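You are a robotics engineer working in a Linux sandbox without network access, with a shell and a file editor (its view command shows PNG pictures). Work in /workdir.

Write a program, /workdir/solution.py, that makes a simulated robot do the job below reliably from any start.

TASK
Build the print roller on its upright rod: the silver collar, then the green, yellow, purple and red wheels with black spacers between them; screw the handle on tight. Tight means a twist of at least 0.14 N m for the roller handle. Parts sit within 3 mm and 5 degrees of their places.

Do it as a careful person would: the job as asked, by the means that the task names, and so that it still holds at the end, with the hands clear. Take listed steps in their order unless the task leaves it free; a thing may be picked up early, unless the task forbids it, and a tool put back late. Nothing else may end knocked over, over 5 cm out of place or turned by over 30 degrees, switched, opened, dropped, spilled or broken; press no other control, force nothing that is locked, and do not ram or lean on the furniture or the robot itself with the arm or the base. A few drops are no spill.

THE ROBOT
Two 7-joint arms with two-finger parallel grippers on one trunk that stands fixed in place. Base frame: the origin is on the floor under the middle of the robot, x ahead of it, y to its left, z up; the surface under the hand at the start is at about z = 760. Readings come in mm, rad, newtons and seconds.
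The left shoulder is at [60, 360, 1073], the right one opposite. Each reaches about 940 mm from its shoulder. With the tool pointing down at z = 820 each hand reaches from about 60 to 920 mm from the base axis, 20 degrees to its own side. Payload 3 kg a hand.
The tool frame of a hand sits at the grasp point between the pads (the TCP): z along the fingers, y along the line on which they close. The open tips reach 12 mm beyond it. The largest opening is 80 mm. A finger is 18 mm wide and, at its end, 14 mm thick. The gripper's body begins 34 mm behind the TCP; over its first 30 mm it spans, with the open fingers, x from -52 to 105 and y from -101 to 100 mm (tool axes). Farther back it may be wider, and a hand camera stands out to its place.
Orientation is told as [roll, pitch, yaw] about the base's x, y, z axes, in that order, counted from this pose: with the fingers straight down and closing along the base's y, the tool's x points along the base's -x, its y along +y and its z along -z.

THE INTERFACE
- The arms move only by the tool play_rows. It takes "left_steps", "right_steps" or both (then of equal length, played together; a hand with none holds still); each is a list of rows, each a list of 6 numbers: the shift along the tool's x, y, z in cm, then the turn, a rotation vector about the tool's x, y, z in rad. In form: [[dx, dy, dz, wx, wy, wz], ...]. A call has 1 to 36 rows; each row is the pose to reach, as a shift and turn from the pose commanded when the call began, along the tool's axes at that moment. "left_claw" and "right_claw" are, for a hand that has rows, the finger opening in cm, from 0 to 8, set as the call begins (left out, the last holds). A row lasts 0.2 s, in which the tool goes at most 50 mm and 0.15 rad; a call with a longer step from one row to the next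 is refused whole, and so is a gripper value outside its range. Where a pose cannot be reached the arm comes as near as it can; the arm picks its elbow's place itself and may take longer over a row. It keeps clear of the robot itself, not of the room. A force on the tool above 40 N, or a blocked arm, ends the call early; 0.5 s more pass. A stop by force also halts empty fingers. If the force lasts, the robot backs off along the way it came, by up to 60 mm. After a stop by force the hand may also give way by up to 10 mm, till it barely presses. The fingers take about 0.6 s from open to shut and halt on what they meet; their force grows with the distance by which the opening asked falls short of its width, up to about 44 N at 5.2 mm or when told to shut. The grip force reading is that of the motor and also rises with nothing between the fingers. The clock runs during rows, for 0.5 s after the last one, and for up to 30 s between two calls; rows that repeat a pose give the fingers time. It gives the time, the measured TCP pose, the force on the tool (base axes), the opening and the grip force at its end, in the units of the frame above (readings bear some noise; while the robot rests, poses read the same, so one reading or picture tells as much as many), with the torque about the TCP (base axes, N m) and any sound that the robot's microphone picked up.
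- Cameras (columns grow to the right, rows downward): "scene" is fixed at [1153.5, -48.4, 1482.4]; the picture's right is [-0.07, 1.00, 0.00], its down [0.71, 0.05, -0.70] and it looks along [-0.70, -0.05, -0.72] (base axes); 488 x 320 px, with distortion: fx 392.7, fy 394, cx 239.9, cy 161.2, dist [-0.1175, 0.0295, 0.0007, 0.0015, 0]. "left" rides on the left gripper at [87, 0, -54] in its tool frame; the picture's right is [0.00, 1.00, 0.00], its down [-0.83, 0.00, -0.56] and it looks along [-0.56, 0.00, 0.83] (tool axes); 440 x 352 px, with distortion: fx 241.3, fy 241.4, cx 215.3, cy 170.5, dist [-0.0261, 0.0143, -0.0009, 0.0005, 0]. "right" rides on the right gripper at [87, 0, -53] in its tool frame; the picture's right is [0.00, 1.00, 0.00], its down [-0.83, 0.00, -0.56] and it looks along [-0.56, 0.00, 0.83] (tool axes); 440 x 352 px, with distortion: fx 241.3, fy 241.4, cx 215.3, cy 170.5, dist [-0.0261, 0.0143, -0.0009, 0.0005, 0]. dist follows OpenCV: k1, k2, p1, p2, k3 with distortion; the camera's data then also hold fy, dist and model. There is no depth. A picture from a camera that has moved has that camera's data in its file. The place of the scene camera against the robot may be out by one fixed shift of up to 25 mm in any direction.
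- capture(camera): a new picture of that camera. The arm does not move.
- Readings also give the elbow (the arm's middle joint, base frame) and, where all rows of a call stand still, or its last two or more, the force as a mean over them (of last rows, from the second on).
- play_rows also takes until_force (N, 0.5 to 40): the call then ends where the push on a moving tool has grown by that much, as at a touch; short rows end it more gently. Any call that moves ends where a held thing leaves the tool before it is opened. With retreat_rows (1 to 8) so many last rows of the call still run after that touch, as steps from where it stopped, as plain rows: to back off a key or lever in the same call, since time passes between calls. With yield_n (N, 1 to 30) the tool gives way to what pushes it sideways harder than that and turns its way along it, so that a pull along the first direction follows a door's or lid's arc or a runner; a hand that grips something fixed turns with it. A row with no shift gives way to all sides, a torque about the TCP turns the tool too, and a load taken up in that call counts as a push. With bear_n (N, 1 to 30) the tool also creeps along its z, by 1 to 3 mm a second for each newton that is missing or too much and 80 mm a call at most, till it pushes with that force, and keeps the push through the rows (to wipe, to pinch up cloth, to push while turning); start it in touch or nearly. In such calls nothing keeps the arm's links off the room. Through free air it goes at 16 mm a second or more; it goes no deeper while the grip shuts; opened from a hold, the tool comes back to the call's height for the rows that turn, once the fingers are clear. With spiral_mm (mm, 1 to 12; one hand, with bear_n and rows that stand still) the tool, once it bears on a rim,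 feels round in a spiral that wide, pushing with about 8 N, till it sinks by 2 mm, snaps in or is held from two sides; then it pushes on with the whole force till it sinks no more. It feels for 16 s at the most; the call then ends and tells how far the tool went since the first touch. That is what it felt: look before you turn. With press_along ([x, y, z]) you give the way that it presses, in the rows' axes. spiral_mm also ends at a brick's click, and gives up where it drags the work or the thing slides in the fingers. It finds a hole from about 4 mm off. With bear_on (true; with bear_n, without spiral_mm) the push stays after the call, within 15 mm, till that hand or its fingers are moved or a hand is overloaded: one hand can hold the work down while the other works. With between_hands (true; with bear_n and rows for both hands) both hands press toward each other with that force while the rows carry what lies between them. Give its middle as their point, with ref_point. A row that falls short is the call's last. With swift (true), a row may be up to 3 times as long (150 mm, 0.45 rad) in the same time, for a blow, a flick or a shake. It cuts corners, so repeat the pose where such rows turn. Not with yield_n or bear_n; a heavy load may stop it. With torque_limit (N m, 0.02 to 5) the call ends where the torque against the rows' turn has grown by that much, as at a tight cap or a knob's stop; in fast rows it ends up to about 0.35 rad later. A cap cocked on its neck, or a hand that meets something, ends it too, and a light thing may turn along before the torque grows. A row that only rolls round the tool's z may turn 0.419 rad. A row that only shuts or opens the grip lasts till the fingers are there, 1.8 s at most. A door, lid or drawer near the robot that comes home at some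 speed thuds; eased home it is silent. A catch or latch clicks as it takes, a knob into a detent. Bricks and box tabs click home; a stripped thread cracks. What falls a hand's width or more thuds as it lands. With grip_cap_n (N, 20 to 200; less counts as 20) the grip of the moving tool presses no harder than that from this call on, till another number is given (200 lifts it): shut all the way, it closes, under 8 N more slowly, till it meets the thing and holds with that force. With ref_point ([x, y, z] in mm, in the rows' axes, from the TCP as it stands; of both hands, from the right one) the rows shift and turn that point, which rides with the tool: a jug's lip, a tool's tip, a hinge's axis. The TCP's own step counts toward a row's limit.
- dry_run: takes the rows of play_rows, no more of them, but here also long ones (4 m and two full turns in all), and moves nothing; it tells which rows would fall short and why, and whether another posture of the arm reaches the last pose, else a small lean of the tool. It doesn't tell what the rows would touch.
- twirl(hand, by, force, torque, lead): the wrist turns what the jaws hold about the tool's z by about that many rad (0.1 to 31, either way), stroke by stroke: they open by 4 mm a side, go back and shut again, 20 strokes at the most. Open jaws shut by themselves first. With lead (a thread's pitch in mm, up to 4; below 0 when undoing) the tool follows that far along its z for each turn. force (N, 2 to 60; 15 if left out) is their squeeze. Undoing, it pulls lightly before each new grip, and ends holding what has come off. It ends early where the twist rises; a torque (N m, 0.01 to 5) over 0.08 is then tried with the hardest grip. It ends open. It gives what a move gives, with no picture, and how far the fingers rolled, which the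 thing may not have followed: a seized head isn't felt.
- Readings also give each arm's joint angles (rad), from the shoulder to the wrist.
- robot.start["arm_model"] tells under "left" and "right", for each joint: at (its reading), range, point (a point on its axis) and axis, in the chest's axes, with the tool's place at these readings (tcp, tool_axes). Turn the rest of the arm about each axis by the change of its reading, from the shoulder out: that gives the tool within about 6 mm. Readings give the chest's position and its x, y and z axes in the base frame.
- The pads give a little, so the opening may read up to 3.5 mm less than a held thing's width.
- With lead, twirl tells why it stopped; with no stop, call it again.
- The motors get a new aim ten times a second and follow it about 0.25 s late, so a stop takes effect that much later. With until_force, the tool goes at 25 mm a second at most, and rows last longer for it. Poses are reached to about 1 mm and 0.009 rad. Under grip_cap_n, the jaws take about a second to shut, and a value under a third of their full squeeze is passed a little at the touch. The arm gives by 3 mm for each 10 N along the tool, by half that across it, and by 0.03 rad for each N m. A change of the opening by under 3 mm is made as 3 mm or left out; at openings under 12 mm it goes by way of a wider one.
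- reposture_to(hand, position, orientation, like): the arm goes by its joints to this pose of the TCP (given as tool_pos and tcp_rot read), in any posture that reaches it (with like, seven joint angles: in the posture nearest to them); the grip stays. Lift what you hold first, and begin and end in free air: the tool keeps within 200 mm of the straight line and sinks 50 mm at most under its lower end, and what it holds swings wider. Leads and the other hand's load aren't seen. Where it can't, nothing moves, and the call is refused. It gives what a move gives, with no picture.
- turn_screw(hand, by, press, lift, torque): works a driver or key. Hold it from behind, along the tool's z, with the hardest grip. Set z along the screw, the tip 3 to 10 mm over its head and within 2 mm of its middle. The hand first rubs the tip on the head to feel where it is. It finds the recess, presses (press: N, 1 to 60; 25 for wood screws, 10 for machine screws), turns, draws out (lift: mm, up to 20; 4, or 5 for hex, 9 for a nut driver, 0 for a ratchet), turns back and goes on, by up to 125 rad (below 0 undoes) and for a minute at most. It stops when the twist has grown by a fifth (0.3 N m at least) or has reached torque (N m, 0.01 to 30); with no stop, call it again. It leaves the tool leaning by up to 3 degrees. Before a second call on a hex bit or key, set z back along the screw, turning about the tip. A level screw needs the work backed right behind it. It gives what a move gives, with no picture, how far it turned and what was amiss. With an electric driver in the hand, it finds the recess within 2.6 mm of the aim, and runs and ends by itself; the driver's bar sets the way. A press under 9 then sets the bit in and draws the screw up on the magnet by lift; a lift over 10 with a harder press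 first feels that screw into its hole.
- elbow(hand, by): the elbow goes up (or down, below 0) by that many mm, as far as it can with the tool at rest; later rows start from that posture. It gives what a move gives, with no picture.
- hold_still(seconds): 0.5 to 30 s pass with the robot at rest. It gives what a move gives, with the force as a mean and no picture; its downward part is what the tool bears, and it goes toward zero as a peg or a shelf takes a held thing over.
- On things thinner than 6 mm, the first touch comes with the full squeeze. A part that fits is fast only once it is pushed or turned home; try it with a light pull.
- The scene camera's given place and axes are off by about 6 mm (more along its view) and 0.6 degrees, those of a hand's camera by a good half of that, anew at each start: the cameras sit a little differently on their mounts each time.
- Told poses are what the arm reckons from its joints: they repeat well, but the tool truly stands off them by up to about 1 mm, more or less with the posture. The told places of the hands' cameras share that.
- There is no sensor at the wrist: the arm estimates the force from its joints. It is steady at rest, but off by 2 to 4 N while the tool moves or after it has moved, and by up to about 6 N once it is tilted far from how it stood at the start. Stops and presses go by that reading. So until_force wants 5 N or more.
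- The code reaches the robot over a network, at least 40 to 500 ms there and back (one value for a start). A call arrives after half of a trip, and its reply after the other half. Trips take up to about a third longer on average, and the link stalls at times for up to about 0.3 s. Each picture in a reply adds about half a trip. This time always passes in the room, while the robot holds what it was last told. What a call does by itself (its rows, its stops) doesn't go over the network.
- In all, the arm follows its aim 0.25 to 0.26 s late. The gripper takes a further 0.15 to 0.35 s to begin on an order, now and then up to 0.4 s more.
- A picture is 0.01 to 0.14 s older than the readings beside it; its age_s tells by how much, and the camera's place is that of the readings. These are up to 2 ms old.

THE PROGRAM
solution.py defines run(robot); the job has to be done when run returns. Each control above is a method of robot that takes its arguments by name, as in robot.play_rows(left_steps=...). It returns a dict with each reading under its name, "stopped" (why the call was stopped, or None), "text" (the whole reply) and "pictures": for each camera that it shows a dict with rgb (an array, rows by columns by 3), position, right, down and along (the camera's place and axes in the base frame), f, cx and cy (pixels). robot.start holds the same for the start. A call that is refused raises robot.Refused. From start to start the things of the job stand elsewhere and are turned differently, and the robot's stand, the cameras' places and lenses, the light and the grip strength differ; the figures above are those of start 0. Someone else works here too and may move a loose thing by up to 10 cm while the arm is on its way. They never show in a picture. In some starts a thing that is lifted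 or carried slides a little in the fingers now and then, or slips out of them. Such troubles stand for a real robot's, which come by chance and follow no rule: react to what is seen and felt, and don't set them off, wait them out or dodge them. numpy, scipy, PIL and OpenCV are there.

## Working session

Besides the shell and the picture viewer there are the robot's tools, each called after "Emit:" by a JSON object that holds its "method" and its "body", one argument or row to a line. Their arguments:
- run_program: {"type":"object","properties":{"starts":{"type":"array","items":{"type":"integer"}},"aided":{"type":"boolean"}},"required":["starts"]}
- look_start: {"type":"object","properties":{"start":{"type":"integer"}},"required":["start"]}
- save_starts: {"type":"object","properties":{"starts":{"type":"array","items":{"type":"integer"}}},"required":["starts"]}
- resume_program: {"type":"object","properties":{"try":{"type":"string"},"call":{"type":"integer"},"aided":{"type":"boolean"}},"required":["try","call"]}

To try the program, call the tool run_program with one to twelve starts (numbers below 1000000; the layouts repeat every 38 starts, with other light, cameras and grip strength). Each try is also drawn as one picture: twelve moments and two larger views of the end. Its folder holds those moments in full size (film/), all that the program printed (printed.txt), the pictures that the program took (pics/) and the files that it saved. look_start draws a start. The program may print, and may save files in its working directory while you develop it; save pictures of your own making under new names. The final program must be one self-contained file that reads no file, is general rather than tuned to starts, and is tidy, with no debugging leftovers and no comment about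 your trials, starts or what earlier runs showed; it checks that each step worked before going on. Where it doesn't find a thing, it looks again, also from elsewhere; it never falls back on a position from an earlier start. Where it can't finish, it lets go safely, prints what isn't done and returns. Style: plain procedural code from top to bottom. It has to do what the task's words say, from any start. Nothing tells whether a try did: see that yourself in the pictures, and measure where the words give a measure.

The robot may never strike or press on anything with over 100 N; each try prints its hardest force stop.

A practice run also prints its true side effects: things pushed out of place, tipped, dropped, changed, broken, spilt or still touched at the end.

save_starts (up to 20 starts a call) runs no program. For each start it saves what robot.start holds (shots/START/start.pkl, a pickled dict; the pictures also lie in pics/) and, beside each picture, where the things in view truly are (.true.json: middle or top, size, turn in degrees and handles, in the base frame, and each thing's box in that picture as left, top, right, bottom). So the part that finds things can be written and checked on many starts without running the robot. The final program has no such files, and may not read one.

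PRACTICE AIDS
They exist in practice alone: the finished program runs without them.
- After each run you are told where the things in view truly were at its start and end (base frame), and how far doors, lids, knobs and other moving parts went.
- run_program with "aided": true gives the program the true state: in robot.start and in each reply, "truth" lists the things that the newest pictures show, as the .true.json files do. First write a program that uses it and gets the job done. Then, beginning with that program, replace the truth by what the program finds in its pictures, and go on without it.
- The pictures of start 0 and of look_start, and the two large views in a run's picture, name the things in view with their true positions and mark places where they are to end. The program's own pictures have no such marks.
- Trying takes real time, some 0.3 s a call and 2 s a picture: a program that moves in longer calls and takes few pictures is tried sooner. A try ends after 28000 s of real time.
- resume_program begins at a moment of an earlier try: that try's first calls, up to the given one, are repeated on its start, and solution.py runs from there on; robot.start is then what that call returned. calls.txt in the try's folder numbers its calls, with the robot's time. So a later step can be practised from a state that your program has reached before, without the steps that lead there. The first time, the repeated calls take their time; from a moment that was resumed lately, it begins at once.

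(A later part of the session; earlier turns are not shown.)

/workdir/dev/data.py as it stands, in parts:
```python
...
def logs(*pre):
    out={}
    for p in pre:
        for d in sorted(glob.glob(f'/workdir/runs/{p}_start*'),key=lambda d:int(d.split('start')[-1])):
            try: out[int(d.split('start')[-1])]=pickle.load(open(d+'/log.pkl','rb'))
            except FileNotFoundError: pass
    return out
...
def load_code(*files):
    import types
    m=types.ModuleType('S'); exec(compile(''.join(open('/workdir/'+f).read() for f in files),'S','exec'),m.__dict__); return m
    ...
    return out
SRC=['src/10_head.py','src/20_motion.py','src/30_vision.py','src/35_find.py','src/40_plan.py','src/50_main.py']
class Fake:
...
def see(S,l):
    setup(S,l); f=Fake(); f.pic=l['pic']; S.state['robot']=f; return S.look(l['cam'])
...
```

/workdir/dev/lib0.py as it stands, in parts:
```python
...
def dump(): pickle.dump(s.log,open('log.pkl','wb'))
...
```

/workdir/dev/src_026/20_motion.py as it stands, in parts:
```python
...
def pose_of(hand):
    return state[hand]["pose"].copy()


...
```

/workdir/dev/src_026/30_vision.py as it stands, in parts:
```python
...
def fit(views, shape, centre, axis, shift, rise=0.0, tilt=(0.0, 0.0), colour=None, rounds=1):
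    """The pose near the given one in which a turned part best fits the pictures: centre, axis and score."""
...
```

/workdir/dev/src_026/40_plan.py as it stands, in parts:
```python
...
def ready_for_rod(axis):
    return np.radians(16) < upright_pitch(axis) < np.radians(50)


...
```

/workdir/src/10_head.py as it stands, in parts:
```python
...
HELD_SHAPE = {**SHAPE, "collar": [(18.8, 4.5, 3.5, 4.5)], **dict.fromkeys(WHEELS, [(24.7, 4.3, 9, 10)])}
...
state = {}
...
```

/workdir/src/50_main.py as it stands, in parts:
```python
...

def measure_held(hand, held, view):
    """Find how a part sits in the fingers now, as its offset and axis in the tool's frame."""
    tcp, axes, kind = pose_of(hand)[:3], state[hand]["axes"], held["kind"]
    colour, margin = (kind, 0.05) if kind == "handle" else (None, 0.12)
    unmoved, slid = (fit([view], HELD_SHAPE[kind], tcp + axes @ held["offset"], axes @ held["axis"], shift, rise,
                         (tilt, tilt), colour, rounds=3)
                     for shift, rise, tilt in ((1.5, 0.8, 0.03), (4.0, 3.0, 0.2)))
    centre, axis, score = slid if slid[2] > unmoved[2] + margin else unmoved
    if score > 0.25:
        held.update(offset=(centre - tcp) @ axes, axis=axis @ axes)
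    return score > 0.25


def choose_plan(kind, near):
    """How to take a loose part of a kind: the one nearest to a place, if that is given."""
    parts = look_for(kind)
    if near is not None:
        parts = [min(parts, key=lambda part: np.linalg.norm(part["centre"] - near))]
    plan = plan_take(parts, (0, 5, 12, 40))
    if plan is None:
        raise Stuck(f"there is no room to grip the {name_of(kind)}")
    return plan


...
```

```bash
cd /workdir; cat > /tmp/v.py <<'E'
import sys; sys.path.insert(0,'/workdir/dev')
from data import *
S=load_code(*SRC); R=[]
for run in('023','025'):
  for s,L in logs(run).items():
    for i,l in enumerate(L):
        if not l['tag'].startswith('pinch'): continue
        st=pickle.loads(l['state']); h=l['cam']; held=st[h].get('held')
        if not held or held['kind']=='handle' or (held['kind']!='collar' and (i+s)%2) or not S.ready_for_rod(held['axis']): continue
        S.state.clear(); S.state.update(st); v=see(S,l); tcp,ax=S.pose_of(h)[:3],S.state[h]['axes']
        name={'collar':'collar','spacer':'spacer ring'}.get(held['kind'],'print wheel')
        t=min([t for t in l['truth'] if t['name']==name],key=lambda t:np.linalg.norm(t['centre']-tcp))
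        if t['tilt']>3 or np.linalg.norm(t['centre']-tcp)>25: continue
        for j,d in enumerate((np.zeros(3),4*ax[2],np.array([4.,0,0]),np.array([0,0,-4.]))):
            out=[]
            for sh,ri,tt in((1.5,.8,.03),(4,3,.03),(4,3,.2)):
                c,a,sc=S.fit([v],S.HELD_SHAPE[held['kind']],tcp+ax@(held['offset']+d),ax@held['axis'],sh,ri,(tt,tt),None,rounds=3)
                e=c-t['centre']; out.append([sc,np.hypot(*e[:2]),abs(e[2]),np.degrees(np.arccos(min(1,a[2])))])
            R.append((name,j>0,np.array(out)))
pickle.dump(R,open('/tmp/held.pkl','wb'))
for pen in((0,9,.05),(0,9,.12),(0,.05,.12),(0,.03,.12),(0,.015,.12),(0,0,.12)):
    print(pen)
    for name in('collar','spacer ring','print wheel'):
        for sl in(0,1):
            r=np.array([o[np.argmax(o[:,0]-pen),1:] for n,j,o in R if n==name and j==sl])
            print('  ',name[:6],sl,len(r),'med',np.median(r,0).round(1),'p90',np.percentile(r,90,axis=0).round(1),'max',r.max(0).round(1))
E
time python3 /tmp/v.py
```

```text
(0, 9, 0.05)
   collar 0 34 med [0.8 0.5 0.6] p90 [1.3 0.8 1.1] max [2.2 1.4 1.6]
   collar 1 102 med [1.  1.  2.6] p90 [ 1.8  3.3 10.2] max [ 2.3  4.1 13. ]
   spacer 0 21 med [0.8 0.4 1.3] p90 [1.2 0.9 1.7] max [1.6 1.7 2.1]
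   spacer 1 63 med [0.8 0.8 2.5] p90 [1.8 2.5 4. ] max [3.  3.2 6.4]
   print  0 27 med [0.8 0.3 0.7] p90 [1.3 1.1 1.4] max [1.4 2.  2.2]
   print  1 81 med [1.5 1.2 1. ] p90 [2.5 3.1 1.9] max [3.  4.4 7.4]
(0, 9, 0.12)
   collar 0 34 med [0.8 0.5 0.6] p90 [1.3 0.8 1.1] max [2.2 1.4 1.6]
   collar 1 102 med [1.4 2.2 0.9] p90 [1.8 3.3 1.7] max [2.5 4.1 2.8]
   spacer 0 21 med [0.8 0.4 1.3] p90 [1.2 0.9 1.7] max [1.6 1.7 2.1]
   spacer 1 63 med [1.6 2.3 1.1] p90 [2.2 3.2 1.5] max [3.  4.  3.5]
   print  0 27 med [0.8 0.3 0.7] p90 [1.3 1.  1.3] max [1.4 1.6 1.5]
   print  1 81 med [1.8 2.1 0.8] p90 [2.7 3.2 1.4] max [3.7 4.4 3.1]
(0, 0.05, 0.12)
   collar 0 34 med [0.8 0.5 0.6] p90 [1.3 0.8 1.1] max [2.2 1.4 1.6]
   collar 1 102 med [1.2 1.4 0.7] p90 [1.8 3.3 1.2] max [2.2 4.1 1.9]
   spacer 0 21 med [0.8 0.4 1.3] p90 [1.2 0.9 1.7] max [1.6 1.7 2.1]
   spacer 1 63 med [1.  1.2 1.3] p90 [2.1 2.8 1.7] max [3.  3.3 2.2]
   print  0 27 med [0.8 0.3 0.7] p90 [1.3 1.1 1.3] max [1.8 2.8 1.5]
   print  1 81 med [1.4 1.2 0.6] p90 [2.3 3.1 1.3] max [3.  4.4 1.7]
(0, 0.03, 0.12)
   collar 0 34 med [0.8 0.5 0.6] p90 [1.3 0.8 1.1] max [2.2 1.4 1.6]
   collar 1 102 med [1.  0.6 0.6] p90 [1.6 2.2 1. ] max [2.1 4.1 1.9]
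   spacer 0 21 med [0.8 0.4 1.3] p90 [1.2 0.9 1.7] max [1.6 1.7 2.1]
   spacer 1 63 med [0.8 0.5 1.3] p90 [1.4 1.5 1.9] max [3.  3.2 2.2]
   print  0 27 med [0.8 0.3 0.7] p90 [1.3 1.1 1.3] max [1.8 2.8 1.5]
   print  1 81 med [1.3 0.9 0.5] p90 [1.9 1.9 1. ] max [2.6 3.7 1.4]
(0, 0.015, 0.12)
   collar 0 34 med [0.8 0.5 0.6] p90 [1.3 1.  1.1] max [1.8 1.4 1.2]
   collar 1 102 med [1.  0.6 0.6] p90 [1.4 1.7 0.9] max [2.1 2.6 1.3]
   spacer 0 21 med [0.8 0.4 1.3] p90 [1.2 0.9 1.7] max [1.6 1.7 2.1]
   spacer 1 63 med [0.8 0.5 1.2] p90 [1.4 1.2 1.9] max [3.  3.2 2.2]
   print  0 27 med [0.9 0.3 0.6] p90 [1.4 1.  1. ] max [1.8 2.8 1.4]
   print  1 81 med [1.2 0.7 0.5] p90 [1.7 1.8 0.9] max [2.3 3.7 1.2]
(0, 0, 0.12)
   collar 0 34 med [0.8 0.6 0.6] p90 [1.2 1.3 1. ] max [1.8 1.6 1.3]
   collar 1 102 med [1.  0.6 0.6] p90 [1.4 1.6 0.9] max [2.1 2.6 1.3]
   spacer 0 21 med [0.7 0.8 1.3] p90 [1.1 1.5 1.8] max [1.4 2.  2.6]
   spacer 1 63 med [0.8 0.5 1.2] p90 [1.4 1.1 1.9] max [1.8 1.5 2.2]
   print  0 27 med [1.1 0.5 0.6] p90 [1.4 1.3 0.9] max [1.8 2.8 1.2]
   print  1 81 med [1.2 0.7 0.5] p90 [1.7 1.8 0.9] max [2.4 3.8 1.2]
real	1m38.740s
user	1m36.411s
sys	0m0.410s
```

```bash
cd /workdir; python3 - <<'E'
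p='src/50_main.py'; s=open(p).read()
old=s[s.index('def measure_held'):s.index('def choose_plan')]
new='''def measure_held(hand, held, view):
    """Find how a part sits in the fingers now, as its offset and axis in the tool's frame.

    It may be unmoved, have slid, or have tilted too; the more it is to have moved, the better that has to fit.
    """
    tcp, axes, kind = pose_of(hand)[:3], state[hand]["axes"], held["kind"]
    colour, doubts = (kind, [0.0, 0.03, 0.05]) if kind == "handle" else (None, [0.0, 0.02, 0.12])
    fits = [fit([view], HELD_SHAPE[kind], tcp + axes @ held["offset"], axes @ held["axis"], shift, rise, (tilt, tilt),
                colour, rounds=3) for shift, rise, tilt in ((1.5, 0.8, 0.03), (4.0, 3.0, 0.03), (4.0, 3.0, 0.2))]
    centre, axis, score = fits[np.argmax([found[2] - doubt for found, doubt in zip(fits, doubts)])]
    if score > 0.25:
        held.update(offset=(centre - tcp) @ axes, axis=axis @ axes)
    return score > 0.25


'''
open(p,'w').write(s.replace(old,new))
E
dev/build.sh src/*.py dev/shim.py; rm -rf dev/src_026; cp -r src dev/src_026; awk 'length>120' src/*.py
```

```text
(no output)
```

Emit:
{"method": "run_program", "body": {
  "starts": [20,1,23,25,38,40,41,45,48,50,55,56],
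  "aided": true
}}

```text
start 20: the program ran to its end; ended at 648 s after 279 calls; force stops 0; side effects: none; picture: runs/026_start20/film.png
truly, at the start (base frame, mm): collar middle [602.0, -237.0, 774.0], turned 20.0 degrees; print wheel middle [695.0, -250.0, 779.0], turned -90.0 degrees; spacer ring middle [557.0, -170.0, 774.0], turned -86.0 degrees; print wheel middle [693.0, 214.0, 779.0], turned 30.0 degrees; spacer ring middle [546.0, 18.0, 774.0], turned 123.0 degrees; print wheel middle [695.0, -160.0, 779.0], turned -90.0 degrees; spacer ring middle [577.0, -76.0, 774.0], turned 94.0 degrees; print wheel middle [698.0, 115.0, 779.0], turned -19.0 degrees; roller handle middle [732.0, -316.0, 782.0], turned -109.0 degrees; roller work board middle [625.0, -50.0, 782.0], turned -90.0 degrees; roller rod middle [695.0, -50.0, 870.0], turned -90.0 degrees
truly, at the end (base frame, mm): print wheel middle [695.0, -50.0, 859.0], turned -37.0 degrees; print wheel middle [695.0, -49.0, 889.0], turned 1.0 degrees; print wheel middle [695.0, -49.0, 919.0], turned -71.0 degrees; print wheel middle [695.0, -49.0, 949.0], turned -41.0 degrees; roller handle middle [695.0, -50.0, 995.0], turned -125.0 degrees
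Done: the roller is built and its handle is tightened to about 0.34 N m.
real 2289 s, cpu 66 s, 50 pictures

start 1: the program ran to its end; ended at 702 s after 312 calls; force stops 0; side effects: none; picture: runs/026_start1/film.png
truly, at the start (base frame, mm): collar middle [515.0, -292.0, 774.0], turned -84.0 degrees; print wheel middle [645.0, -300.0, 779.0], turned -90.0 degrees; spacer ring middle [522.0, -187.0, 774.0], turned 96.0 degrees; print wheel middle [640.0, 100.0, 779.0], turned -90.0 degrees; spacer ring middle [514.0, 76.0, 774.0], turned 124.0 degrees; print wheel middle [633.0, -207.0, 779.0], turned -115.0 degrees; spacer ring middle [584.0, 174.0, 774.0], turned 95.0 degrees; print wheel middle [635.0, 10.0, 779.0], turned -90.0 degrees; roller handle middle [485.0, -137.0, 784.0], turned -99.0 degrees; bottle cap middle [770.0, 100.0, 766.0], turned -90.0 degrees; roller rod middle [645.0, -100.0, 870.0], turned -90.0 degrees; paint jar lid middle [840.0, 115.0, 765.0], turned -70.0 degrees; blank drawing sheet middle [795.0, 285.0, 760.0], its own corners [[714.0, 384.0, 760.0], [729.0, 175.0, 760.0], [876.0, 185.0, 760.0], [862.0, 395.0, 760.0]], 100% lying open; paint jar lid middle [915.0, 85.0, 794.0], turned -80.0 degrees; white paint jar middle [915.0, 85.0, 779.0], turned -80.0 degrees; roller work board middle [575.0, -100.0, 782.0], turned -90.0 degrees
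truly, at the end (base frame, mm): print wheel middle [646.0, -101.0, 859.0], turned -41.0 degrees; print wheel middle [646.0, -100.0, 889.0], turned -95.0 degrees; print wheel middle [646.0, -100.0, 919.0], turned -137.0 degrees; print wheel middle [646.0, -100.0, 949.0], turned -106.0 degrees; roller handle middle [646.0, -100.0, 995.0], turned -134.0 degrees; postcard-size canvas board middle [765.0, 525.0, 762.0], turned -95.0 degrees
Done: the roller is built and its handle is tightened to about 0.31 N m.
real 2469 s, cpu 81 s, 56 pictures

start 23: the program ran to its end; ended at 630 s after 277 calls; force stops 0; side effects: none; picture: runs/026_start23/film.png
truly, at the start (base frame, mm): collar middle [535.0, -195.0, 774.0], turned -90.0 degrees; print wheel middle [645.0, -200.0, 779.0], turned -90.0 degrees; spacer ring middle [546.0, -11.0, 774.0], turned 171.0 degrees; print wheel middle [637.0, 274.0, 779.0], turned 22.0 degrees; spacer ring middle [533.0, 217.0, 774.0], turned 90.0 degrees; print wheel middle [634.0, -99.0, 779.0], turned 5.0 degrees; spacer ring middle [584.0, 44.0, 774.0], turned 86.0 degrees; print wheel middle [651.0, 128.0, 779.0], turned 1.0 degrees; roller handle middle [511.0, -246.0, 784.0], turned 98.0 degrees; roller rod middle [645.0, 0.0, 870.0], turned -90.0 degrees; roller work board middle [575.0, 0.0, 782.0], turned -90.0 degrees; bottle cap middle [770.0, 200.0, 766.0], turned -90.0 degrees; spare mixing cup middle [810.0, -305.0, 775.0], turned -50.0 degrees; wide flat paintbrush middle [763.0, -120.0, 794.0], turned 65.0 degrees; round paintbrush middle [822.0, -400.0, 771.0], turned 0.0 degrees; fine liner brush middle [821.0, -440.0, 770.0], turned 0.0 degrees
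truly, at the end (base frame, mm): print wheel middle [644.0, 0.0, 859.0], turned -31.0 degrees; print wheel middle [644.0, 0.0, 889.0], turned -11.0 degrees; print wheel middle [644.0, 0.0, 919.0], turned -8.0 degrees; print wheel middle [644.0, 0.0, 949.0], turned -2.0 degrees; roller handle middle [644.0, 0.0, 995.0], turned 105.0 degrees; sponge middle [780.0, -560.0, 776.0]
Done: the roller is built and its handle is tightened to about 0.23 N m.
real 2226 s, cpu 63 s, 48 pictures

start 25: the program ran to its end; ended at 691 s after 309 calls; force stops 0; side effects: none; picture: runs/026_start25/film.png
truly, at the start (base frame, mm): collar middle [701.0, -240.0, 774.0], turned 58.0 degrees; print wheel middle [777.0, -239.0, 779.0], turned -40.0 degrees; spacer ring middle [666.0, 228.0, 774.0], turned 175.0 degrees; print wheel middle [790.0, 150.0, 779.0], turned -90.0 degrees; spacer ring middle [736.0, -20.0, 774.0], turned 36.0 degrees; print wheel middle [811.0, -140.0, 779.0], turned -117.0 degrees; spacer ring middle [609.0, 51.0, 774.0], turned 86.0 degrees; print wheel middle [785.0, 60.0, 779.0], turned -90.0 degrees; roller handle middle [645.0, -131.0, 784.0], turned -173.0 degrees; roller rod middle [795.0, -50.0, 870.0], turned -90.0 degrees; roller work board middle [725.0, -50.0, 782.0], turned -90.0 degrees; wide flat paintbrush middle [913.0, -170.0, 794.0], turned 65.0 degrees; mixing cup middle [932.0, -136.0, 775.0], turned -90.0 degrees
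truly, at the end (base frame, mm): print wheel middle [795.0, -50.0, 859.0], turned -22.0 degrees; print wheel middle [795.0, -50.0, 889.0], turned -80.0 degrees; print wheel middle [796.0, -50.0, 919.0], turned -131.0 degrees; print wheel middle [796.0, -50.0, 949.0], turned -80.0 degrees; roller handle middle [795.0, -50.0, 995.0], turned -95.0 degrees
Done: the roller is built and its handle is tightened to about 0.27 N m.
real 2598 s, cpu 80 s, 51 pictures

start 38: the program ran to its end; ended at 645 s after 283 calls; force stops 0; side effects: none; picture: runs/026_start38/film.png
truly, at the start (base frame, mm): collar middle [635.0, -295.0, 774.0], turned -90.0 degrees; print wheel middle [745.0, -300.0, 779.0], turned -90.0 degrees; spacer ring middle [663.0, -142.0, 774.0], turned 125.0 degrees; print wheel middle [751.0, 92.0, 779.0], turned -109.0 degrees; spacer ring middle [550.0, 28.0, 771.0], turned 133.0 degrees; print wheel middle [745.0, -210.0, 779.0], turned -90.0 degrees; spacer ring middle [714.0, 176.0, 774.0], turned -134.0 degrees; print wheel middle [754.0, -7.0, 779.0], turned 89.0 degrees; roller handle middle [574.0, -115.0, 782.0], turned 58.0 degrees; roller rod middle [745.0, -100.0, 870.0], turned -90.0 degrees; bottle cap middle [870.0, 100.0, 766.0], turned -90.0 degrees; roller work board middle [675.0, -100.0, 782.0], turned -90.0 degrees; blank drawing sheet middle [895.0, 285.0, 760.0], its own corners [[814.0, 385.0, 760.0], [829.0, 175.0, 760.0], [976.0, 185.0, 760.0], [961.0, 395.0, 760.0]], 100% lying open
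truly, at the end (base frame, mm): print wheel middle [745.0, -100.0, 859.0], turned -109.0 degrees; spacer ring middle [745.0, -100.0, 934.0], turned 120.0 degrees; print wheel middle [745.0, -100.0, 889.0], turned -139.0 degrees; spacer ring middle [745.0, -100.0, 904.0], turned -79.0 degrees; print wheel middle [745.0, -100.0, 919.0], turned -116.0 degrees; print wheel middle [745.0, -100.0, 949.0], turned 118.0 degrees; roller handle middle [745.0, -100.0, 995.0], turned -136.0 degrees
truly, parts that move: pen drawer slides from 0 (shut) to 320 (open) mm: 0 at the start, 0 to 0 on the way, 0 at the end
Done: the roller is built and its handle is tightened to about 0.23 N m.
real 2244 s, cpu 75 s, 50 pictures

start 40: the program ran to its end; ended at 694 s after 315 calls; force stops 0; side effects: none; picture: runs/026_start40/film.png
truly, at the start (base frame, mm): collar middle [702.0, -245.0, 774.0], turned 116.0 degrees; print wheel middle [795.0, -250.0, 779.0], turned -90.0 degrees; spacer ring middle [660.0, 173.0, 774.0], turned 72.0 degrees; print wheel middle [801.0, 199.0, 779.0], turned -107.0 degrees; spacer ring middle [684.0, -118.0, 774.0], turned 31.0 degrees; print wheel middle [795.0, -160.0, 779.0], turned -90.0 degrees; spacer ring middle [724.0, 221.0, 774.0], turned 88.0 degrees; print wheel middle [797.0, 51.0, 779.0], turned -13.0 degrees; roller handle middle [665.0, -172.0, 784.0], turned 62.0 degrees
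truly, at the end (base frame, mm): print wheel middle [795.0, -49.0, 859.0], turned -105.0 degrees; print wheel middle [795.0, -49.0, 889.0], turned -135.0 degrees; print wheel middle [795.0, -49.0, 919.0], turned -124.0 degrees; print wheel middle [795.0, -49.0, 949.0], turned -17.0 degrees; roller handle middle [795.0, -49.0, 995.0], turned -109.0 degrees
Done: the roller is built and its handle is tightened to about 0.33 N m.
real 2744 s, cpu 84 s, 53 pictures

start 41: the program ran to its end; ended at 593 s after 275 calls; force stops 0; side effects: none; picture: runs/026_start41/film.png
truly, at the start (base frame, mm): collar middle [647.0, -230.0, 774.0], turned -80.0 degrees; print wheel middle [745.0, -250.0, 779.0], turned -90.0 degrees; spacer ring middle [741.0, 102.0, 774.0], turned -122.0 degrees; print wheel middle [742.0, 177.0, 779.0], turned -170.0 degrees; spacer ring middle [608.0, -63.0, 774.0], turned 82.0 degrees; print wheel middle [759.0, -142.0, 779.0], turned 43.0 degrees; spacer ring middle [582.0, -150.0, 774.0], turned 0.0 degrees; print wheel middle [733.0, 23.0, 779.0], turned -145.0 degrees; roller handle middle [778.0, -396.0, 775.0], turned 129.0 degrees; roller rod middle [745.0, -50.0, 870.0], turned -90.0 degrees; roller work board middle [675.0, -50.0, 782.0], turned -90.0 degrees; bottle cap middle [870.0, 150.0, 766.0], turned -90.0 degrees; paint jar lid middle [940.0, 165.0, 765.0], turned -70.0 degrees; violet paint jar middle [905.0, -67.0, 779.0], turned -98.0 degrees; grass painting middle [911.0, -50.0, 760.0], its own corners [[837.0, 53.0, 760.0], [840.0, -158.0, 760.0], [988.0, -154.0, 760.0], [987.0, 55.0, 760.0]], 100% lying open; blank drawing sheet middle [895.0, 335.0, 760.0], its own corners [[814.0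, 435.0, 760.0], [829.0, 225.0, 760.0], [976.0, 235.0, 760.0], [961.0, 445.0, 760.0]], 100% lying open
truly, at the end (base frame, mm): print wheel middle [744.0, -51.0, 859.0], turned -87.0 degrees; spacer ring middle [744.0, -50.0, 934.0], turned -123.0 degrees; print wheel middle [744.0, -50.0, 889.0], turned 127.0 degrees; print wheel middle [744.0, -50.0, 919.0], turned 22.0 degrees; print wheel middle [744.0, -50.0, 949.0], turned -101.0 degrees; roller handle middle [745.0, -50.0, 995.0], turned -133.0 degrees
truly, parts that move: pen drawer slides from 0 (shut) to 320 (open) mm: 0 at the start, 0 to 0 on the way, 0 at the end
Done: the roller is built and its handle is tightened to about 0.26 N m.
real 2224 s, cpu 67 s, 51 pictures

start 45: the program ran to its end; ended at 568 s after 273 calls; force stops 0; side effects: none; picture: runs/026_start45/film.png
truly, at the start (base frame, mm): collar middle [535.0, -145.0, 774.0], turned -90.0 degrees; print wheel middle [645.0, -150.0, 779.0], turned -90.0 degrees; spacer ring middle [544.0, 140.0, 774.0], turned 67.0 degrees; print wheel middle [629.0, 283.0, 779.0], turned -122.0 degrees; spacer ring middle [599.0, -222.0, 774.0], turned -176.0 degrees; print wheel middle [645.0, -60.0, 779.0], turned -90.0 degrees; spacer ring middle [496.0, 17.0, 774.0], turned 110.0 degrees; print wheel middle [620.0, 165.0, 779.0], turned -45.0 degrees; roller handle middle [678.0, -219.0, 783.0], turned -17.0 degrees; roller rod middle [645.0, 50.0, 870.0], turned -90.0 degrees; roller work board middle [575.0, 50.0, 782.0], turned -90.0 degrees; spare mixing cup middle [810.0, -255.0, 775.0], turned -50.0 degrees
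truly, at the end (base frame, mm): print wheel middle [644.0, 50.0, 949.0], turned -45.0 degrees; roller handle middle [645.0, 50.0, 995.0], turned -85.0 degrees; sponge middle [780.0, -510.0, 776.0]
truly, parts that move: pen drawer slides from 0 (shut) to 320 (open) mm: 0 at the start, 0 to 0 on the way, 0 at the end; spare paint drawer slides from 0 (shut) to 320 (open) mm: 0 at the start, 0 to 0 on the way, 0 at the end
Done: the roller is built and its handle is tightened to about 0.24 N m.
real 2111 s, cpu 61 s, 49 pictures

start 48: the program ran to its end; ended at 650 s after 265 calls; force stops 0; side effects: none; picture: runs/026_start48/film.png
truly, at the start (base frame, mm): collar middle [585.0, -295.0, 774.0], turned -90.0 degrees; print wheel middle [695.0, -300.0, 779.0], turned -90.0 degrees; spacer ring middle [608.0, -68.0, 774.0], turned -150.0 degrees; print wheel middle [680.0, 178.0, 779.0], turned 30.0 degrees; spacer ring middle [689.0, -388.0, 771.0], turned 70.0 degrees; print wheel middle [695.0, -210.0, 779.0], turned -90.0 degrees; spacer ring middle [583.0, 168.0, 774.0], turned -137.0 degrees; print wheel middle [701.0, 28.0, 779.0], turned 18.0 degrees; roller handle middle [555.0, -140.0, 784.0], turned 94.0 degrees; roller rod middle [695.0, -100.0, 870.0], turned -90.0 degrees; roller work board middle [625.0, -100.0, 782.0], turned -90.0 degrees; bottle cap middle [820.0, 100.0, 766.0], turned -90.0 degrees
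truly, at the end (base frame, mm): print wheel middle [695.0, -100.0, 859.0], turned -97.0 degrees; print wheel middle [695.0, -100.0, 889.0], turned 1.0 degrees; print wheel middle [694.0, -100.0, 919.0], turned -104.0 degrees; print wheel middle [695.0, -100.0, 949.0], turned 14.0 degrees; roller handle middle [694.0, -100.0, 995.0], turned 98.0 degrees
Done: the roller is built and its handle is tightened to about 0.28 N m.
real 2430 s, cpu 71 s, 47 pictures

start 50: the program ran to its end; ended at 619 s after 276 calls; force stops 0; side effects: none; picture: runs/026_start50/film.png
truly, at the start (base frame, mm): collar middle [485.0, -145.0, 774.0], turned -90.0 degrees; print wheel middle [595.0, -150.0, 779.0], turned -90.0 degrees; spacer ring middle [501.0, 126.0, 774.0], turned -15.0 degrees; print wheel middle [601.0, 302.0, 779.0], turned 85.0 degrees; spacer ring middle [422.0, -191.0, 774.0], turned 30.0 degrees; print wheel middle [595.0, -60.0, 779.0], turned -90.0 degrees; spacer ring middle [435.0, 220.0, 774.0], turned -55.0 degrees; print wheel middle [596.0, 190.0, 779.0], turned 151.0 degrees; roller handle middle [422.0, -135.0, 782.0], turned -87.0 degrees; roller rod middle [595.0, 50.0, 870.0], turned -90.0 degrees; bottle cap middle [720.0, 250.0, 766.0], turned -90.0 degrees; spare mixing cup middle [760.0, -255.0, 775.0], turned -50.0 degrees; roller work board middle [525.0, 50.0, 782.0], turned -90.0 degrees; round paintbrush middle [772.0, -350.0, 771.0], turned 0.0 degrees; fine liner brush middle [771.0, -390.0, 770.0], turned 0.0 degrees; paint jar lid middle [790.0, 265.0, 765.0], turned -70.0 degrees
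truly, at the end (base frame, mm): print wheel middle [595.0, 50.0, 949.0], turned 151.0 degrees; roller handle middle [595.0, 50.0, 995.0], turned -85.0 degrees; sponge middle [730.0, -510.0, 776.0]; blank drawing sheet middle [745.0, 435.0, 760.0], its own corners [[664.0, 535.0, 760.0], [679.0, 325.0, 760.0], [826.0, 335.0, 760.0], [811.0, 545.0, 760.0]], 100% lying open; fine liner brush middle [771.0, -390.0, 770.0], turned 0.0 degrees; round paintbrush middle [772.0, -350.0, 771.0], turned 0.0 degrees; bottle cap middle [720.0, 250.0, 766.0], turned -90.0 degrees
Done: the roller is built and its handle is tightened to about 0.37 N m.
real 2123 s, cpu 68 s, 48 pictures

start 55: the program ran to its end; ended at 559 s after 261 calls; force stops 0; side effects: none; picture: runs/026_start55/film.png
truly, at the start (base frame, mm): collar middle [728.0, -88.0, 774.0], turned 10.0 degrees; print wheel middle [795.0, -100.0, 779.0], turned -90.0 degrees; spacer ring middle [648.0, 125.0, 774.0], turned -164.0 degrees; print wheel middle [800.0, 335.0, 779.0], turned 169.0 degrees; spacer ring middle [740.0, 273.0, 774.0], turned -108.0 degrees; print wheel middle [804.0, -19.0, 779.0], turned -56.0 degrees; spacer ring middle [637.0, 48.0, 774.0], turned -159.0 degrees; print wheel middle [797.0, 203.0, 779.0], turned 100.0 degrees; roller handle middle [723.0, -187.0, 781.0], turned -56.0 degrees; roller rod middle [795.0, 100.0, 870.0], turned -90.0 degrees; roller work board middle [725.0, 100.0, 782.0], turned -90.0 degrees; bottle cap middle [920.0, 300.0, 766.0], turned -90.0 degrees
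truly, at the end (base frame, mm): print wheel middle [795.0, 100.0, 859.0], turned -98.0 degrees; print wheel middle [795.0, 100.0, 889.0], turned 138.0 degrees; print wheel middle [794.0, 100.0, 919.0], turned -78.0 degrees; print wheel middle [795.0, 100.0, 949.0], turned 93.0 degrees; roller handle middle [795.0, 100.0, 995.0], turned -127.0 degrees
Done: the roller is built and its handle is tightened to about 0.27 N m.
real 2215 s, cpu 58 s, 48 pictures

start 56: the program ran to its end; ended at 620 s after 278 calls; force stops 0; side effects: none; picture: runs/026_start56/film.png
truly, at the start (base frame, mm): collar middle [585.0, -295.0, 774.0], turned -90.0 degrees; print wheel middle [695.0, -300.0, 779.0], turned -90.0 degrees; spacer ring middle [754.0, -253.0, 770.0], turned 37.0 degrees; print wheel middle [690.0, 192.0, 776.0], turned 166.0 degrees; spacer ring middle [578.0, -132.0, 774.0], turned -72.0 degrees; print wheel middle [695.0, -210.0, 779.0], turned -90.0 degrees; spacer ring middle [558.0, -11.0, 774.0], turned 5.0 degrees; print wheel middle [698.0, -7.0, 779.0], turned -179.0 degrees; roller handle middle [716.0, -508.0, 775.0], turned 79.0 degrees; roller work board middle [625.0, -100.0, 782.0], turned -90.0 degrees; roller rod middle [695.0, -100.0, 870.0], turned -90.0 degrees
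truly, at the end (base frame, mm): print wheel middle [695.0, -100.0, 859.0], turned -106.0 degrees; spacer ring middle [695.0, -100.0, 934.0], turned 27.0 degrees; print wheel middle [695.0, -100.0, 889.0], turned 84.0 degrees; print wheel middle [695.0, -100.0, 919.0], turned -110.0 degrees; spacer ring middle [695.0, -100.0, 904.0], turned -26.0 degrees; print wheel middle [695.0, -100.0, 949.0], turned -138.0 degrees; roller handle middle [695.0, -100.0, 995.0], turned 38.0 degrees
Done: the roller is built and its handle is tightened to about 0.41 N m.
real 2193 s, cpu 72 s, 51 pictures
```

```bash
cd /workdir; for d in runs/026_start*; do echo "== ${d#runs/} thread $(grep -c 'slide<put_on_rod' $d/dbg.txt) rest $(grep -c '^REST' $d/dbg.txt) drag $(grep -c 'set_jaws<drag' $d/dbg.txt) collar $(grep '^HELD collar' $d/dbg.txt | sed -E 's/.*pitch (-?[0-9]+).*/\1/' | tr '\n' ' ') twist $(grep STROKE $d/dbg.txt | awk '$3!="0.0]"{printf "%s%s ",$2,$3}')"; grep -E "SHORT|EXC|TOP .* False|HELD .* False|ROD False" $d/dbg.txt | cut -c1-130 | head -4; grep heard $d/dbg.txt | awk '{print "   ",$1,$4,$7,$(NF-1),$NF}' | head -4; done
python3 - <<'E'
import glob,cv2,numpy as np
ims=[]
for d in sorted(glob.glob('runs/026_start*'),key=lambda d:int(d.split('start')[-1])):
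    im=cv2.imread(sorted(glob.glob(d+'/film/*.png'))[-1]); im=cv2.resize(im,(488,320))[60:290,130:370]; im=cv2.resize(im,None,fx=1.1,fy=1.1)
    cv2.putText(im,d.split('start')[-1],(4,18),0,0.6,(0,255,255),2); ims.append(im)
cv2.imwrite('/tmp/a.png',np.vstack([np.hstack(ims[i:i+4]) for i in (0,4,8)]))
E
```

```text
== 026_start1 thread 9 rest 1 drag 0 collar 44 44  twist [0.95,0.19] [0.37,0.31] 
    #58 put_on_rod<add 967.0] ['heard: thud']
    #103 put_on_rod<add 1024.3] ['heard: thud']
== 026_start20 thread 9 rest 1 drag 0 collar 43 43  twist [1.18,0.34] 
    #99 put_on_rod<add 981.7] ['heard: thud']
== 026_start23 thread 9 rest 1 drag 0 collar 44 44  twist [0.6,0.08] [0.48,0.24] 
SHORT right [645.51, -199.93, 810.29, 3.42, 0.75] [645.5, -199.9, 821.5, 3.42, 0.75]
== 026_start25 thread 9 rest 2 drag 0 collar 44 45  twist [1.54,0.26] 
== 026_start38 thread 9 rest 2 drag 0 collar 43 44  twist [1.29,0.23] 
== 026_start40 thread 9 rest 3 drag 0 collar 30 30  twist [1.37,0.34] 
    #70 put_on_rod<add 1018.4] ['heard: thud']
== 026_start41 thread 9 rest 2 drag 0 collar 43 43  twist [1.12,0.26] 
== 026_start45 thread 9 rest 2 drag 0 collar 43 44  twist [1.37,0.24] 
== 026_start48 thread 9 rest 1 drag 0 collar 42 42  twist [1.12,0.28] 
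== 026_start50 thread 9 rest 1 drag 0 collar 30 30  twist [0.97,0.37] 
SHORT left [422.55, -190.19, 830.09, -1.75, 0.52] [421.8, -190.2, 993.1, -1.75, 0.52]
== 026_start55 thread 9 rest 1 drag 0 collar 45 43  twist [1.47,0.27] 
SHORT right [729.98, 1.8, 1082.0, -0.74, 0.0] [763.6, 18.6, 1082.1, -1.4, 0.34]
== 026_start56 thread 9 rest 1 drag 0 collar 44 45  twist [1.27,0.42] 
```

View /tmp/a.png

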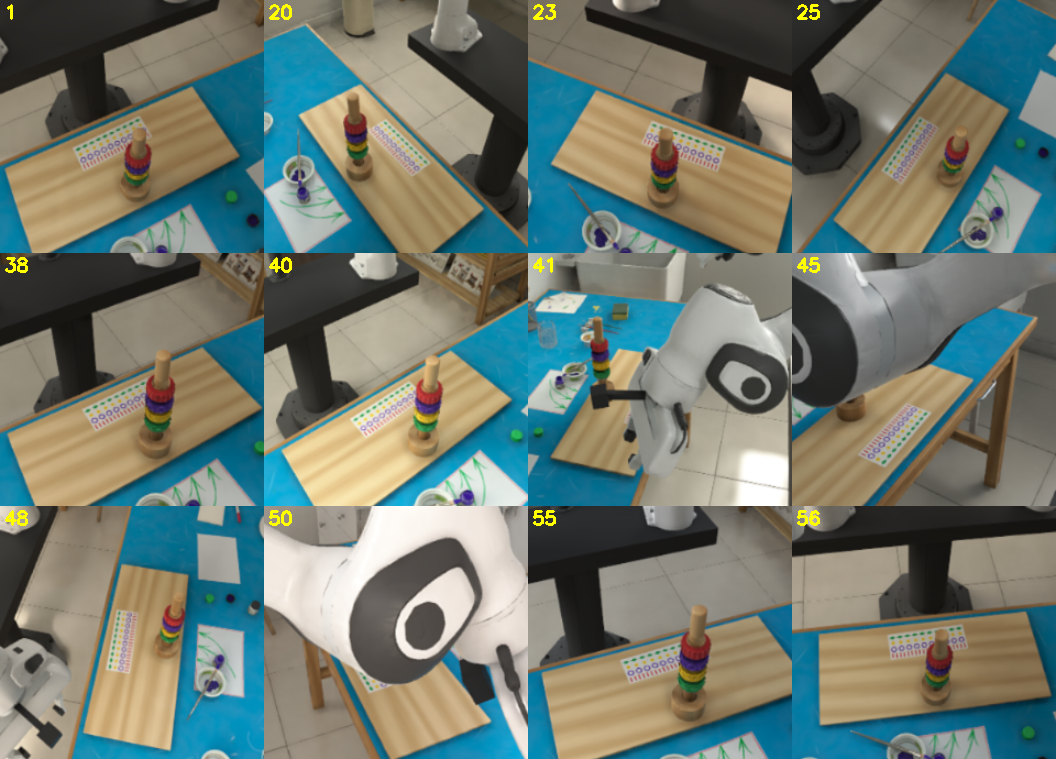

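```bash
cd /workdir; f(){ grep -v PARTS runs/026_start$1/dbg.txt | grep -B$3 -A$4 -E "^  #$2 " | sed -E 's/Tz.*gap/gap/; s/STOP stopped in/STOP/' | cut -c1-150; echo; }; f 1 58 4 5; f 1 103 4 5; f 20 99 4 5; f 40 70 4 5; grep -v PARTS runs/026_start23/dbg.txt | grep -B3 -A4 SHORT | sed -E 's/Tz.*gap/gap/' | cut -c1-170
```

```text
  #55 t138 r set_jaws<pinch<take [644.0, -301.3, 785.0] [-0.0, 0.75, 2.3] F [2.6, 1.0, 1.1] gap 52.2  
  #56 t139 r slide<pinch<take [644.6, -302.0, 824.6] [-0.0, 0.74, 2.31] F [1.0, 1.3, 1.2] gap 52.2  
 #57 pic14 right pinch<take<add
HELD green True [-4.0, 0.4, 3.8] pitch 43 tilt 1 err [0.1, -1.0, 0.1] tilt 1
  #58 t141 r put_on_rod<add [643.2, -300.8, 967.0] [0.0, 0.75, 2.31] F [1.3, 0.8, 0.2] gap 0.0 STOP row 4 (right hand): the held thing left the tool; 
  #59 t144 r park<make_ready<look_from [480.1, -450.1, 1081.7] [-0.01, 0.52, 2.69] F [0.9, 1.8, 0.7] gap 0.0  
  #60 t148 l look_from<look_for<choose_plan [512.0, 8.8, 1012.3] [0.0, 0.52, 2.74] F [0.3, 0.3, -0.4] gap 80.0  
 #61 pic15 left look_from<look_for<choose_plan
GRIP green right [643.39, -299.97, 785.17, 2.3, 0.75] clear 10.2 score 0.72 [0.0, 0.0, 1.0] err [-3.6, -1.0, 0.1] tilt 0
  #62 t155 l park<make_ready<hover_over [481.0, 447.5, 1082.0] [0.0, 0.53, -2.7] F [-0.4, 0.0, 0.6] gap 80.0  

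  #100 t228 l set_jaws<pinch<take [639.2, 98.1, 784.9] [0.0, 0.52, 2.58] F [0.7, -0.7, 0.4] gap 51.8  
  #101 t229 l slide<pinch<take [638.6, 97.8, 824.3] [0.0, 0.52, 2.58] F [-0.8, -0.2, -1.0] gap 51.8  
 #102 pic25 left pinch<take<add
HELD yellow True [-2.1, 0.5, 5.3] pitch 30 tilt 0 err [-1.0, -2.0, -0.3] tilt 0
  #103 t231 l put_on_rod<add [631.5, 69.2, 1024.3] [0.0, 0.52, 2.61] F [-0.3, -0.4, 0.3] gap 31.5 STOP row 7 (left hand): the held thing left the tool
  #104 t233 l look_from<look_for<choose_plan [511.8, 6.6, 1012.4] [-0.0, 0.52, 2.74] F [-0.3, -0.4, -0.1] gap 79.8  
 #105 pic26 left look_from<look_for<choose_plan
GRIP yellow left [637.24, 98.86, 785.13, -3.7, 0.52] clear 14.8 score 0.70 [0.0, 0.0, 1.0] err [-1.8, -2.1, 0.0] tilt 0
  #106 t239 l hover_over<take<add [637.6, 97.9, 828.9] [0.0, 0.52, 2.58] F [0.4, 0.7, 0.7] gap 72.7  
 #107 pic27 left hover_over<take<add

  #96 t209 r set_jaws<pinch<take [577.8, -77.6, 785.2] [-0.0, 0.53, -2.86] F [0.6, 2.1, -1.2] gap 26.2  
  #97 t210 r slide<pinch<take [578.2, -77.0, 824.7] [0.0, 0.53, -2.86] F [-0.6, 1.7, -3.5] gap 26.2  
 #98 pic24 right pinch<take<add
HELD spacer True [-6.3, 0.0, 9.4] pitch 31 tilt 1 err [-0.5, -0.2, -0.6] tilt 0
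  #99 t212 r put_on_rod<add [578.6, -77.4, 981.7] [-0.0, 0.53, -2.86] F [-0.1, 0.7, -0.3] gap 0.0 STOP row 5 (right hand): the held thing left the too
GRIP spacer left [546.69, 17.59, 785.06, -3.56, 0.52] clear 14.1 score 0.73 [0.0, 0.0, 1.0] err [0.7, -0.4, -0.0] tilt 0
  #100 t216 r park<make_ready<hover_over [478.9, -450.4, 1082.6] [-0.0, 0.52, 2.68] F [1.3, 2.0, -2.3] gap 0.0  
  #101 t221 l hover_over<take<add [546.7, 18.4, 829.6] [0.0, 0.52, 2.72] F [0.8, -0.1, 2.4] gap 47.9  
 #102 pic25 left hover_over<take<add
GRIP spacer left [546.81, 17.78, 785.09, -3.56, 0.52] clear 14.4 score 0.70 [0.0, 0.0, 1.0] err [0.8, -0.2, -0.1] tilt 0

  #67 t157 l set_jaws<pinch<take [723.7, 220.2, 785.4] [-0.01, 0.53, 3.14] F [0.9, 0.0, 1.1] gap 26.9  
  #68 t158 l slide<pinch<take [723.9, 219.8, 825.8] [-0.01, 0.53, 3.14] F [1.1, 0.6, 0.3] gap 26.9  
 #69 pic16 left pinch<take<add
HELD spacer True [-5.0, 0.5, 10.7] pitch 31 tilt 1 err [-0.1, -0.6, 0.1] tilt 0
  #70 t161 l put_on_rod<add [744.2, 10.2, 1018.4] [0.0, 0.52, 2.92] F [0.5, 1.4, 0.4] gap 0.0 STOP row 12 (left hand): the held thing left the tool; t
GRIP spacer left [659.85, 173.6, 785.09, -3.14, 0.52] clear 14.4 score 0.82 [0.0, 0.0, 1.0] err [-0.1, 0.6, -0.0] tilt 0
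  #71 t167 l hover_over<take<add [659.8, 173.7, 830.7] [0.0, 0.53, -3.14] F [0.3, 0.3, 0.7] gap 48.4  
 #72 pic17 left hover_over<take<add
GRIP spacer left [660.52, 172.42, 785.14, -3.14, 0.52] clear 15.0 score 0.78 [0.0, 0.0, 1.0] err [0.5, -0.6, 0.1] tilt 0
  #73 t173 l settle<pinch<take [660.0, 171.9, 810.0] [-0.0, 0.52, 3.14] F [0.1, 0.5, 1.6] gap 48.4  

 #40 pic11 right hover_over<take<add
GRIP green right [645.51, -199.93, 785.29, 3.42, 0.75] clear 16.2 score 0.83 [0.0, 0.0, 1.0] err [0.5, 0.1, 0.2] tilt 0
  #41 t108 r settle<pinch<take [645.5, -199.9, 821.5] [-0.0, 0.75, -2.87] F [0.8, 1.2, -0.5] gap 72.6  
SHORT right [645.51, -199.93, 810.29, 3.42, 0.75] [645.5, -199.9, 821.5, 3.42, 0.75]
  #42 t109 r slide<take<add [645.1, -199.8, 830.0] [-0.0, 0.75, -2.87] F [0.7, 2.1, -0.9] gap 72.6  
GRIP green right [645.51, -199.93, 785.29, 2.3, 0.75] clear 11.2 score 0.83 [0.0, 0.0, 1.0] err [0.5, 0.1, 0.2] tilt 0
  #43 t115 r hover_over<take<add [645.6, -199.8, 829.9] [0.0, 0.75, 2.31] F [-1.1, 2.3, 0.9] gap 72.6  
 #44 pic12 right hover_over<take<add
```

```bash
cd /workdir; grep -v PARTS runs/026_start23/dbg.txt | tail -32 | head -22 | sed -E 's/F \[[^]]*\]//; s/stroke_handle<turn_till_tight//' | cut -c1-150; grep HANDLE runs/026_start23/dbg.txt
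```

```text
  #256 t579 r set_jaws< [644.4, 0.7, 1016.6] [-0.0, -0.0, -2.63]  Tz -0.22 -0.17 gap 25.9  
  #257 t581 r <screw_handle [644.6, 0.5, 1016.5] [-0.0, -0.0, -2.94]  Tz 0.05 -0.14 gap 25.9 STOP stopped in row 6 (right hand): the torque grew by th
  #258 t582 r <screw_handle [644.8, 0.3, 1016.4] [-0.0, -0.0, -3.09]  Tz -0.16 -0.18 gap 25.9  
TWIST 0.01
  #259 t583 r <screw_handle [644.7, 0.5, 1016.4] [-0.0, -0.0, 3.05]  Tz 0.18 -0.21 gap 25.9  
TWIST 0.2
  #260 t584 r set_jaws< [644.6, 0.6, 1016.4] [-0.0, -0.0, 3.04]  Tz 0.1 -0.13 gap 43.7  
TWIST 0.12
STROKE [0.6, 0.08] 24.19
  #261 t586 r settle< [644.1, 0.6, 1016.4] [0.0, -0.0, -2.63]  Tz -0.18 -0.12 gap 43.7  
  #262 t588 r set_jaws< [644.1, 0.6, 1016.7] [0.0, -0.0, -2.63]  Tz -0.17 -0.13 gap 25.9  
  #263 t590 r <screw_handle [644.4, 0.4, 1016.7] [0.0, -0.0, -2.82]  Tz -0.27 -0.01 gap 25.9 STOP stopped in row 4 (right hand): the torque grew by th
  #264 t591 r <screw_handle [644.2, 0.5, 1016.6] [0.0, -0.0, -2.96]  Tz 0.05 -0.42 gap 25.9  
TWIST 0.24
  #265 t592 r <screw_handle [644.3, 0.7, 1016.6] [0.0, -0.0, -3.11]  Tz 0.12 -0.16 gap 25.9  
TWIST 0.14
  #266 t594 r set_jaws< [644.2, 0.8, 1016.7] [0.0, -0.0, -3.12]  Tz -0.12 -0.12 gap 44.0  
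TWIST 0.0
STROKE [0.48, 0.24] 24.79
  #267 t599 r turn_till_tight<screw_handle [644.0, 0.8, 1016.5] [0.01, -0.0, 0.56]  Tz 0.11 -0.12 gap 44.0  
  #268 t601 r turn_till_tight<screw_handle [507.7, -84.2, 1087.5] [0.0, 0.0, 0.56]  Tz -0.12 -0.09 gap 44.0  
TURNED (np.float64(25.267208631540836), 0.235)
HANDLE [644.1, 0.5, 998.4] err [0.1, 0.5, -1.6] tilt 0 [('roller handle', 111.0, [965.0, 1035.0]), ('roller rod', -90.0, [769.0, 972.0])]
HANDLE [645.0, 0.5, 995.5] err [-0.0, 0.5, 0.5] tilt 0 [('roller handle', 105.0, [960.0, 1030.0]), ('roller rod', -97.0, [769.0, 972.0])]
```

```bash
cd /workdir; python3 - <<'E'
import re,glob
for f in sorted(glob.glob('runs/02[0136]_start*/dbg.txt')):
    t=open(f).read(); H=re.findall(r"HANDLE .*\('roller handle', (\S+), \[(\S+),.*'roller rod', (\S+),",t); T=re.findall(r'TURNED \(np.float64\((\S+?)\), (\S+)\)',t)
    if len(H)>1 and T:
        w=lambda a:(a+180)%360-180
        print(f[5:-8],'rel %+.0f'%w(float(H[-1][0])-float(H[-1][2])-float(H[0][0])+float(H[0][2])),'rod %+.0f'%w(float(H[-1][2])-float(H[0][2])),'turned %.2f tw %.2f'%(float(T[-1][0]),float(T[-1][1])),end=' | ' )
E
cat > solution.py <<'E'
import numpy as np
def run(robot):
    def show(t,r): print(t,round(r['right_tcp_rot'][2],3),r['right_wrist_torque'][2],r['left_wrist_torque'][2],r['right_finger_gap'],r['right_grasp_force'],r['left_grasp_force'],r['stopped'] or '')
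    show('start',robot.start)
    show('shut',robot.play_rows(right_steps=[[0]*6]*5,right_claw=0,grip_cap_n=200))
    for k in range(16):
        show('undo',robot.play_rows(right_steps=[[0,0,0,0,0,-0.012]]))
    show('open',robot.play_rows(right_steps=[[0]*6]*3,right_claw=4.4))
E
```

```text
Traceback (most recent call last):
  File "<stdin>", line 6, in <module>
ValueError: could not convert string to float: 'np.float64(0.22166666666666668)'
```

Emit:
{"method": "resume_program", "body": {
  "try": "026_start23",
  "call": 266
}}

```text
start 23: the program ran to its end; ended at 612 s after 18 calls; force stops 0; side effects: roller rod is still touched; picture: runs/027_start23/film.png
truly, at the start (base frame, mm): collar middle [535.0, -195.0, 774.0], turned -90.0 degrees; print wheel middle [645.0, -200.0, 779.0], turned -90.0 degrees; spacer ring middle [546.0, -11.0, 774.0], turned 171.0 degrees; print wheel middle [637.0, 274.0, 779.0], turned 22.0 degrees; spacer ring middle [533.0, 217.0, 774.0], turned 90.0 degrees; print wheel middle [634.0, -99.0, 779.0], turned 5.0 degrees; spacer ring middle [584.0, 44.0, 774.0], turned 86.0 degrees; print wheel middle [651.0, 128.0, 779.0], turned 1.0 degrees; roller handle middle [511.0, -246.0, 784.0], turned 98.0 degrees; roller rod middle [645.0, 0.0, 870.0], turned -90.0 degrees; roller work board middle [575.0, 0.0, 782.0], turned -90.0 degrees; bottle cap middle [770.0, 200.0, 766.0], turned -90.0 degrees; spare mixing cup middle [810.0, -305.0, 775.0], turned -50.0 degrees; wide flat paintbrush middle [763.0, -120.0, 794.0], turned 65.0 degrees; round paintbrush middle [822.0, -400.0, 771.0], turned 0.0 degrees; fine liner brush middle [821.0, -440.0, 770.0], turned 0.0 degrees
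truly, at the end (base frame, mm): print wheel middle [644.0, 0.0, 859.0], turned -31.0 degrees; spacer ring middle [644.0, 0.0, 904.0], turned 143.0 degrees; print wheel middle [644.0, 0.0, 889.0], turned -11.0 degrees; spacer ring middle [645.0, 0.0, 874.0], turned 65.0 degrees; print wheel middle [644.0, 0.0, 919.0], turned -8.0 degrees; spacer ring middle [644.0, 1.0, 934.0], turned 53.0 degrees; print wheel middle [644.0, 0.0, 949.0], turned -2.0 degrees; roller handle middle [644.0, 0.0, 995.0], turned 114.0 degrees; roller rod middle [644.0, 0.0, 870.0], turned -97.0 degrees; roller work board middle [575.0, 0.0, 782.0], turned -90.0 degrees; violet paint jar middle [805.0, -17.0, 779.0], turned -98.0 degrees; mixing cup middle [782.0, -86.0, 775.0], turned -90.0 degrees; wide flat paintbrush middle [763.0, -120.0, 794.0], turned 65.0 degrees; grass painting middle [811.0, 0.0, 760.0], its own corners [[737.0, 103.0, 760.0], [740.0, -108.0, 760.0], [888.0, -104.0, 760.0], [887.0, 105.0, 760.0]], 100% lying open; bottle cap middle [770.0, 200.0, 766.0], turned -90.0 degrees; paint jar lid middle [840.0, 215.0, 765.0], turned -70.0 degrees
start -3.117 -0.12 -0.12 44.0 0.1 28.7 
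shut -3.117 -0.12 -0.12 25.9 28.9 28.8 
undo -3.11 -0.22 0.17 25.9 29.4 28.3 
undo -3.1 -0.31 0.31 25.9 29.1 29.2 
undo -3.089 -0.3 0.28 25.9 28.5 28.6 
undo -3.077 -0.28 0.32 25.9 28.6 28.7 
undo -3.059 -0.18 0.31 25.9 28.7 29.1 
undo -3.047 -0.18 0.29 25.9 29.2 28.9 
undo -3.037 -0.18 0.28 25.9 29.3 28.8 
undo -3.026 -0.25 0.31 25.9 29.4 29.4 
undo -3.016 -0.29 0.33 25.9 29.0 28.6 
undo -3.004 -0.27 0.3 25.9 29.0 28.9 
undo -2.986 -0.38 0.32 25.9 28.7 28.7 
undo -2.976 -0.4 0.32 25.9 29.1 28.8 
undo -2.965 -0.41 0.31 25.9 29.1 28.8 
undo -2.953 -0.37 0.31 25.9 28.7 28.5 
undo -2.941 -0.36 0.31 25.9 29.0 28.9 
undo -2.93 -0.31 0.29 25.9 29.2 28.8 
open -2.92 -0.11 0.05 43.7 0.1 28.7
```

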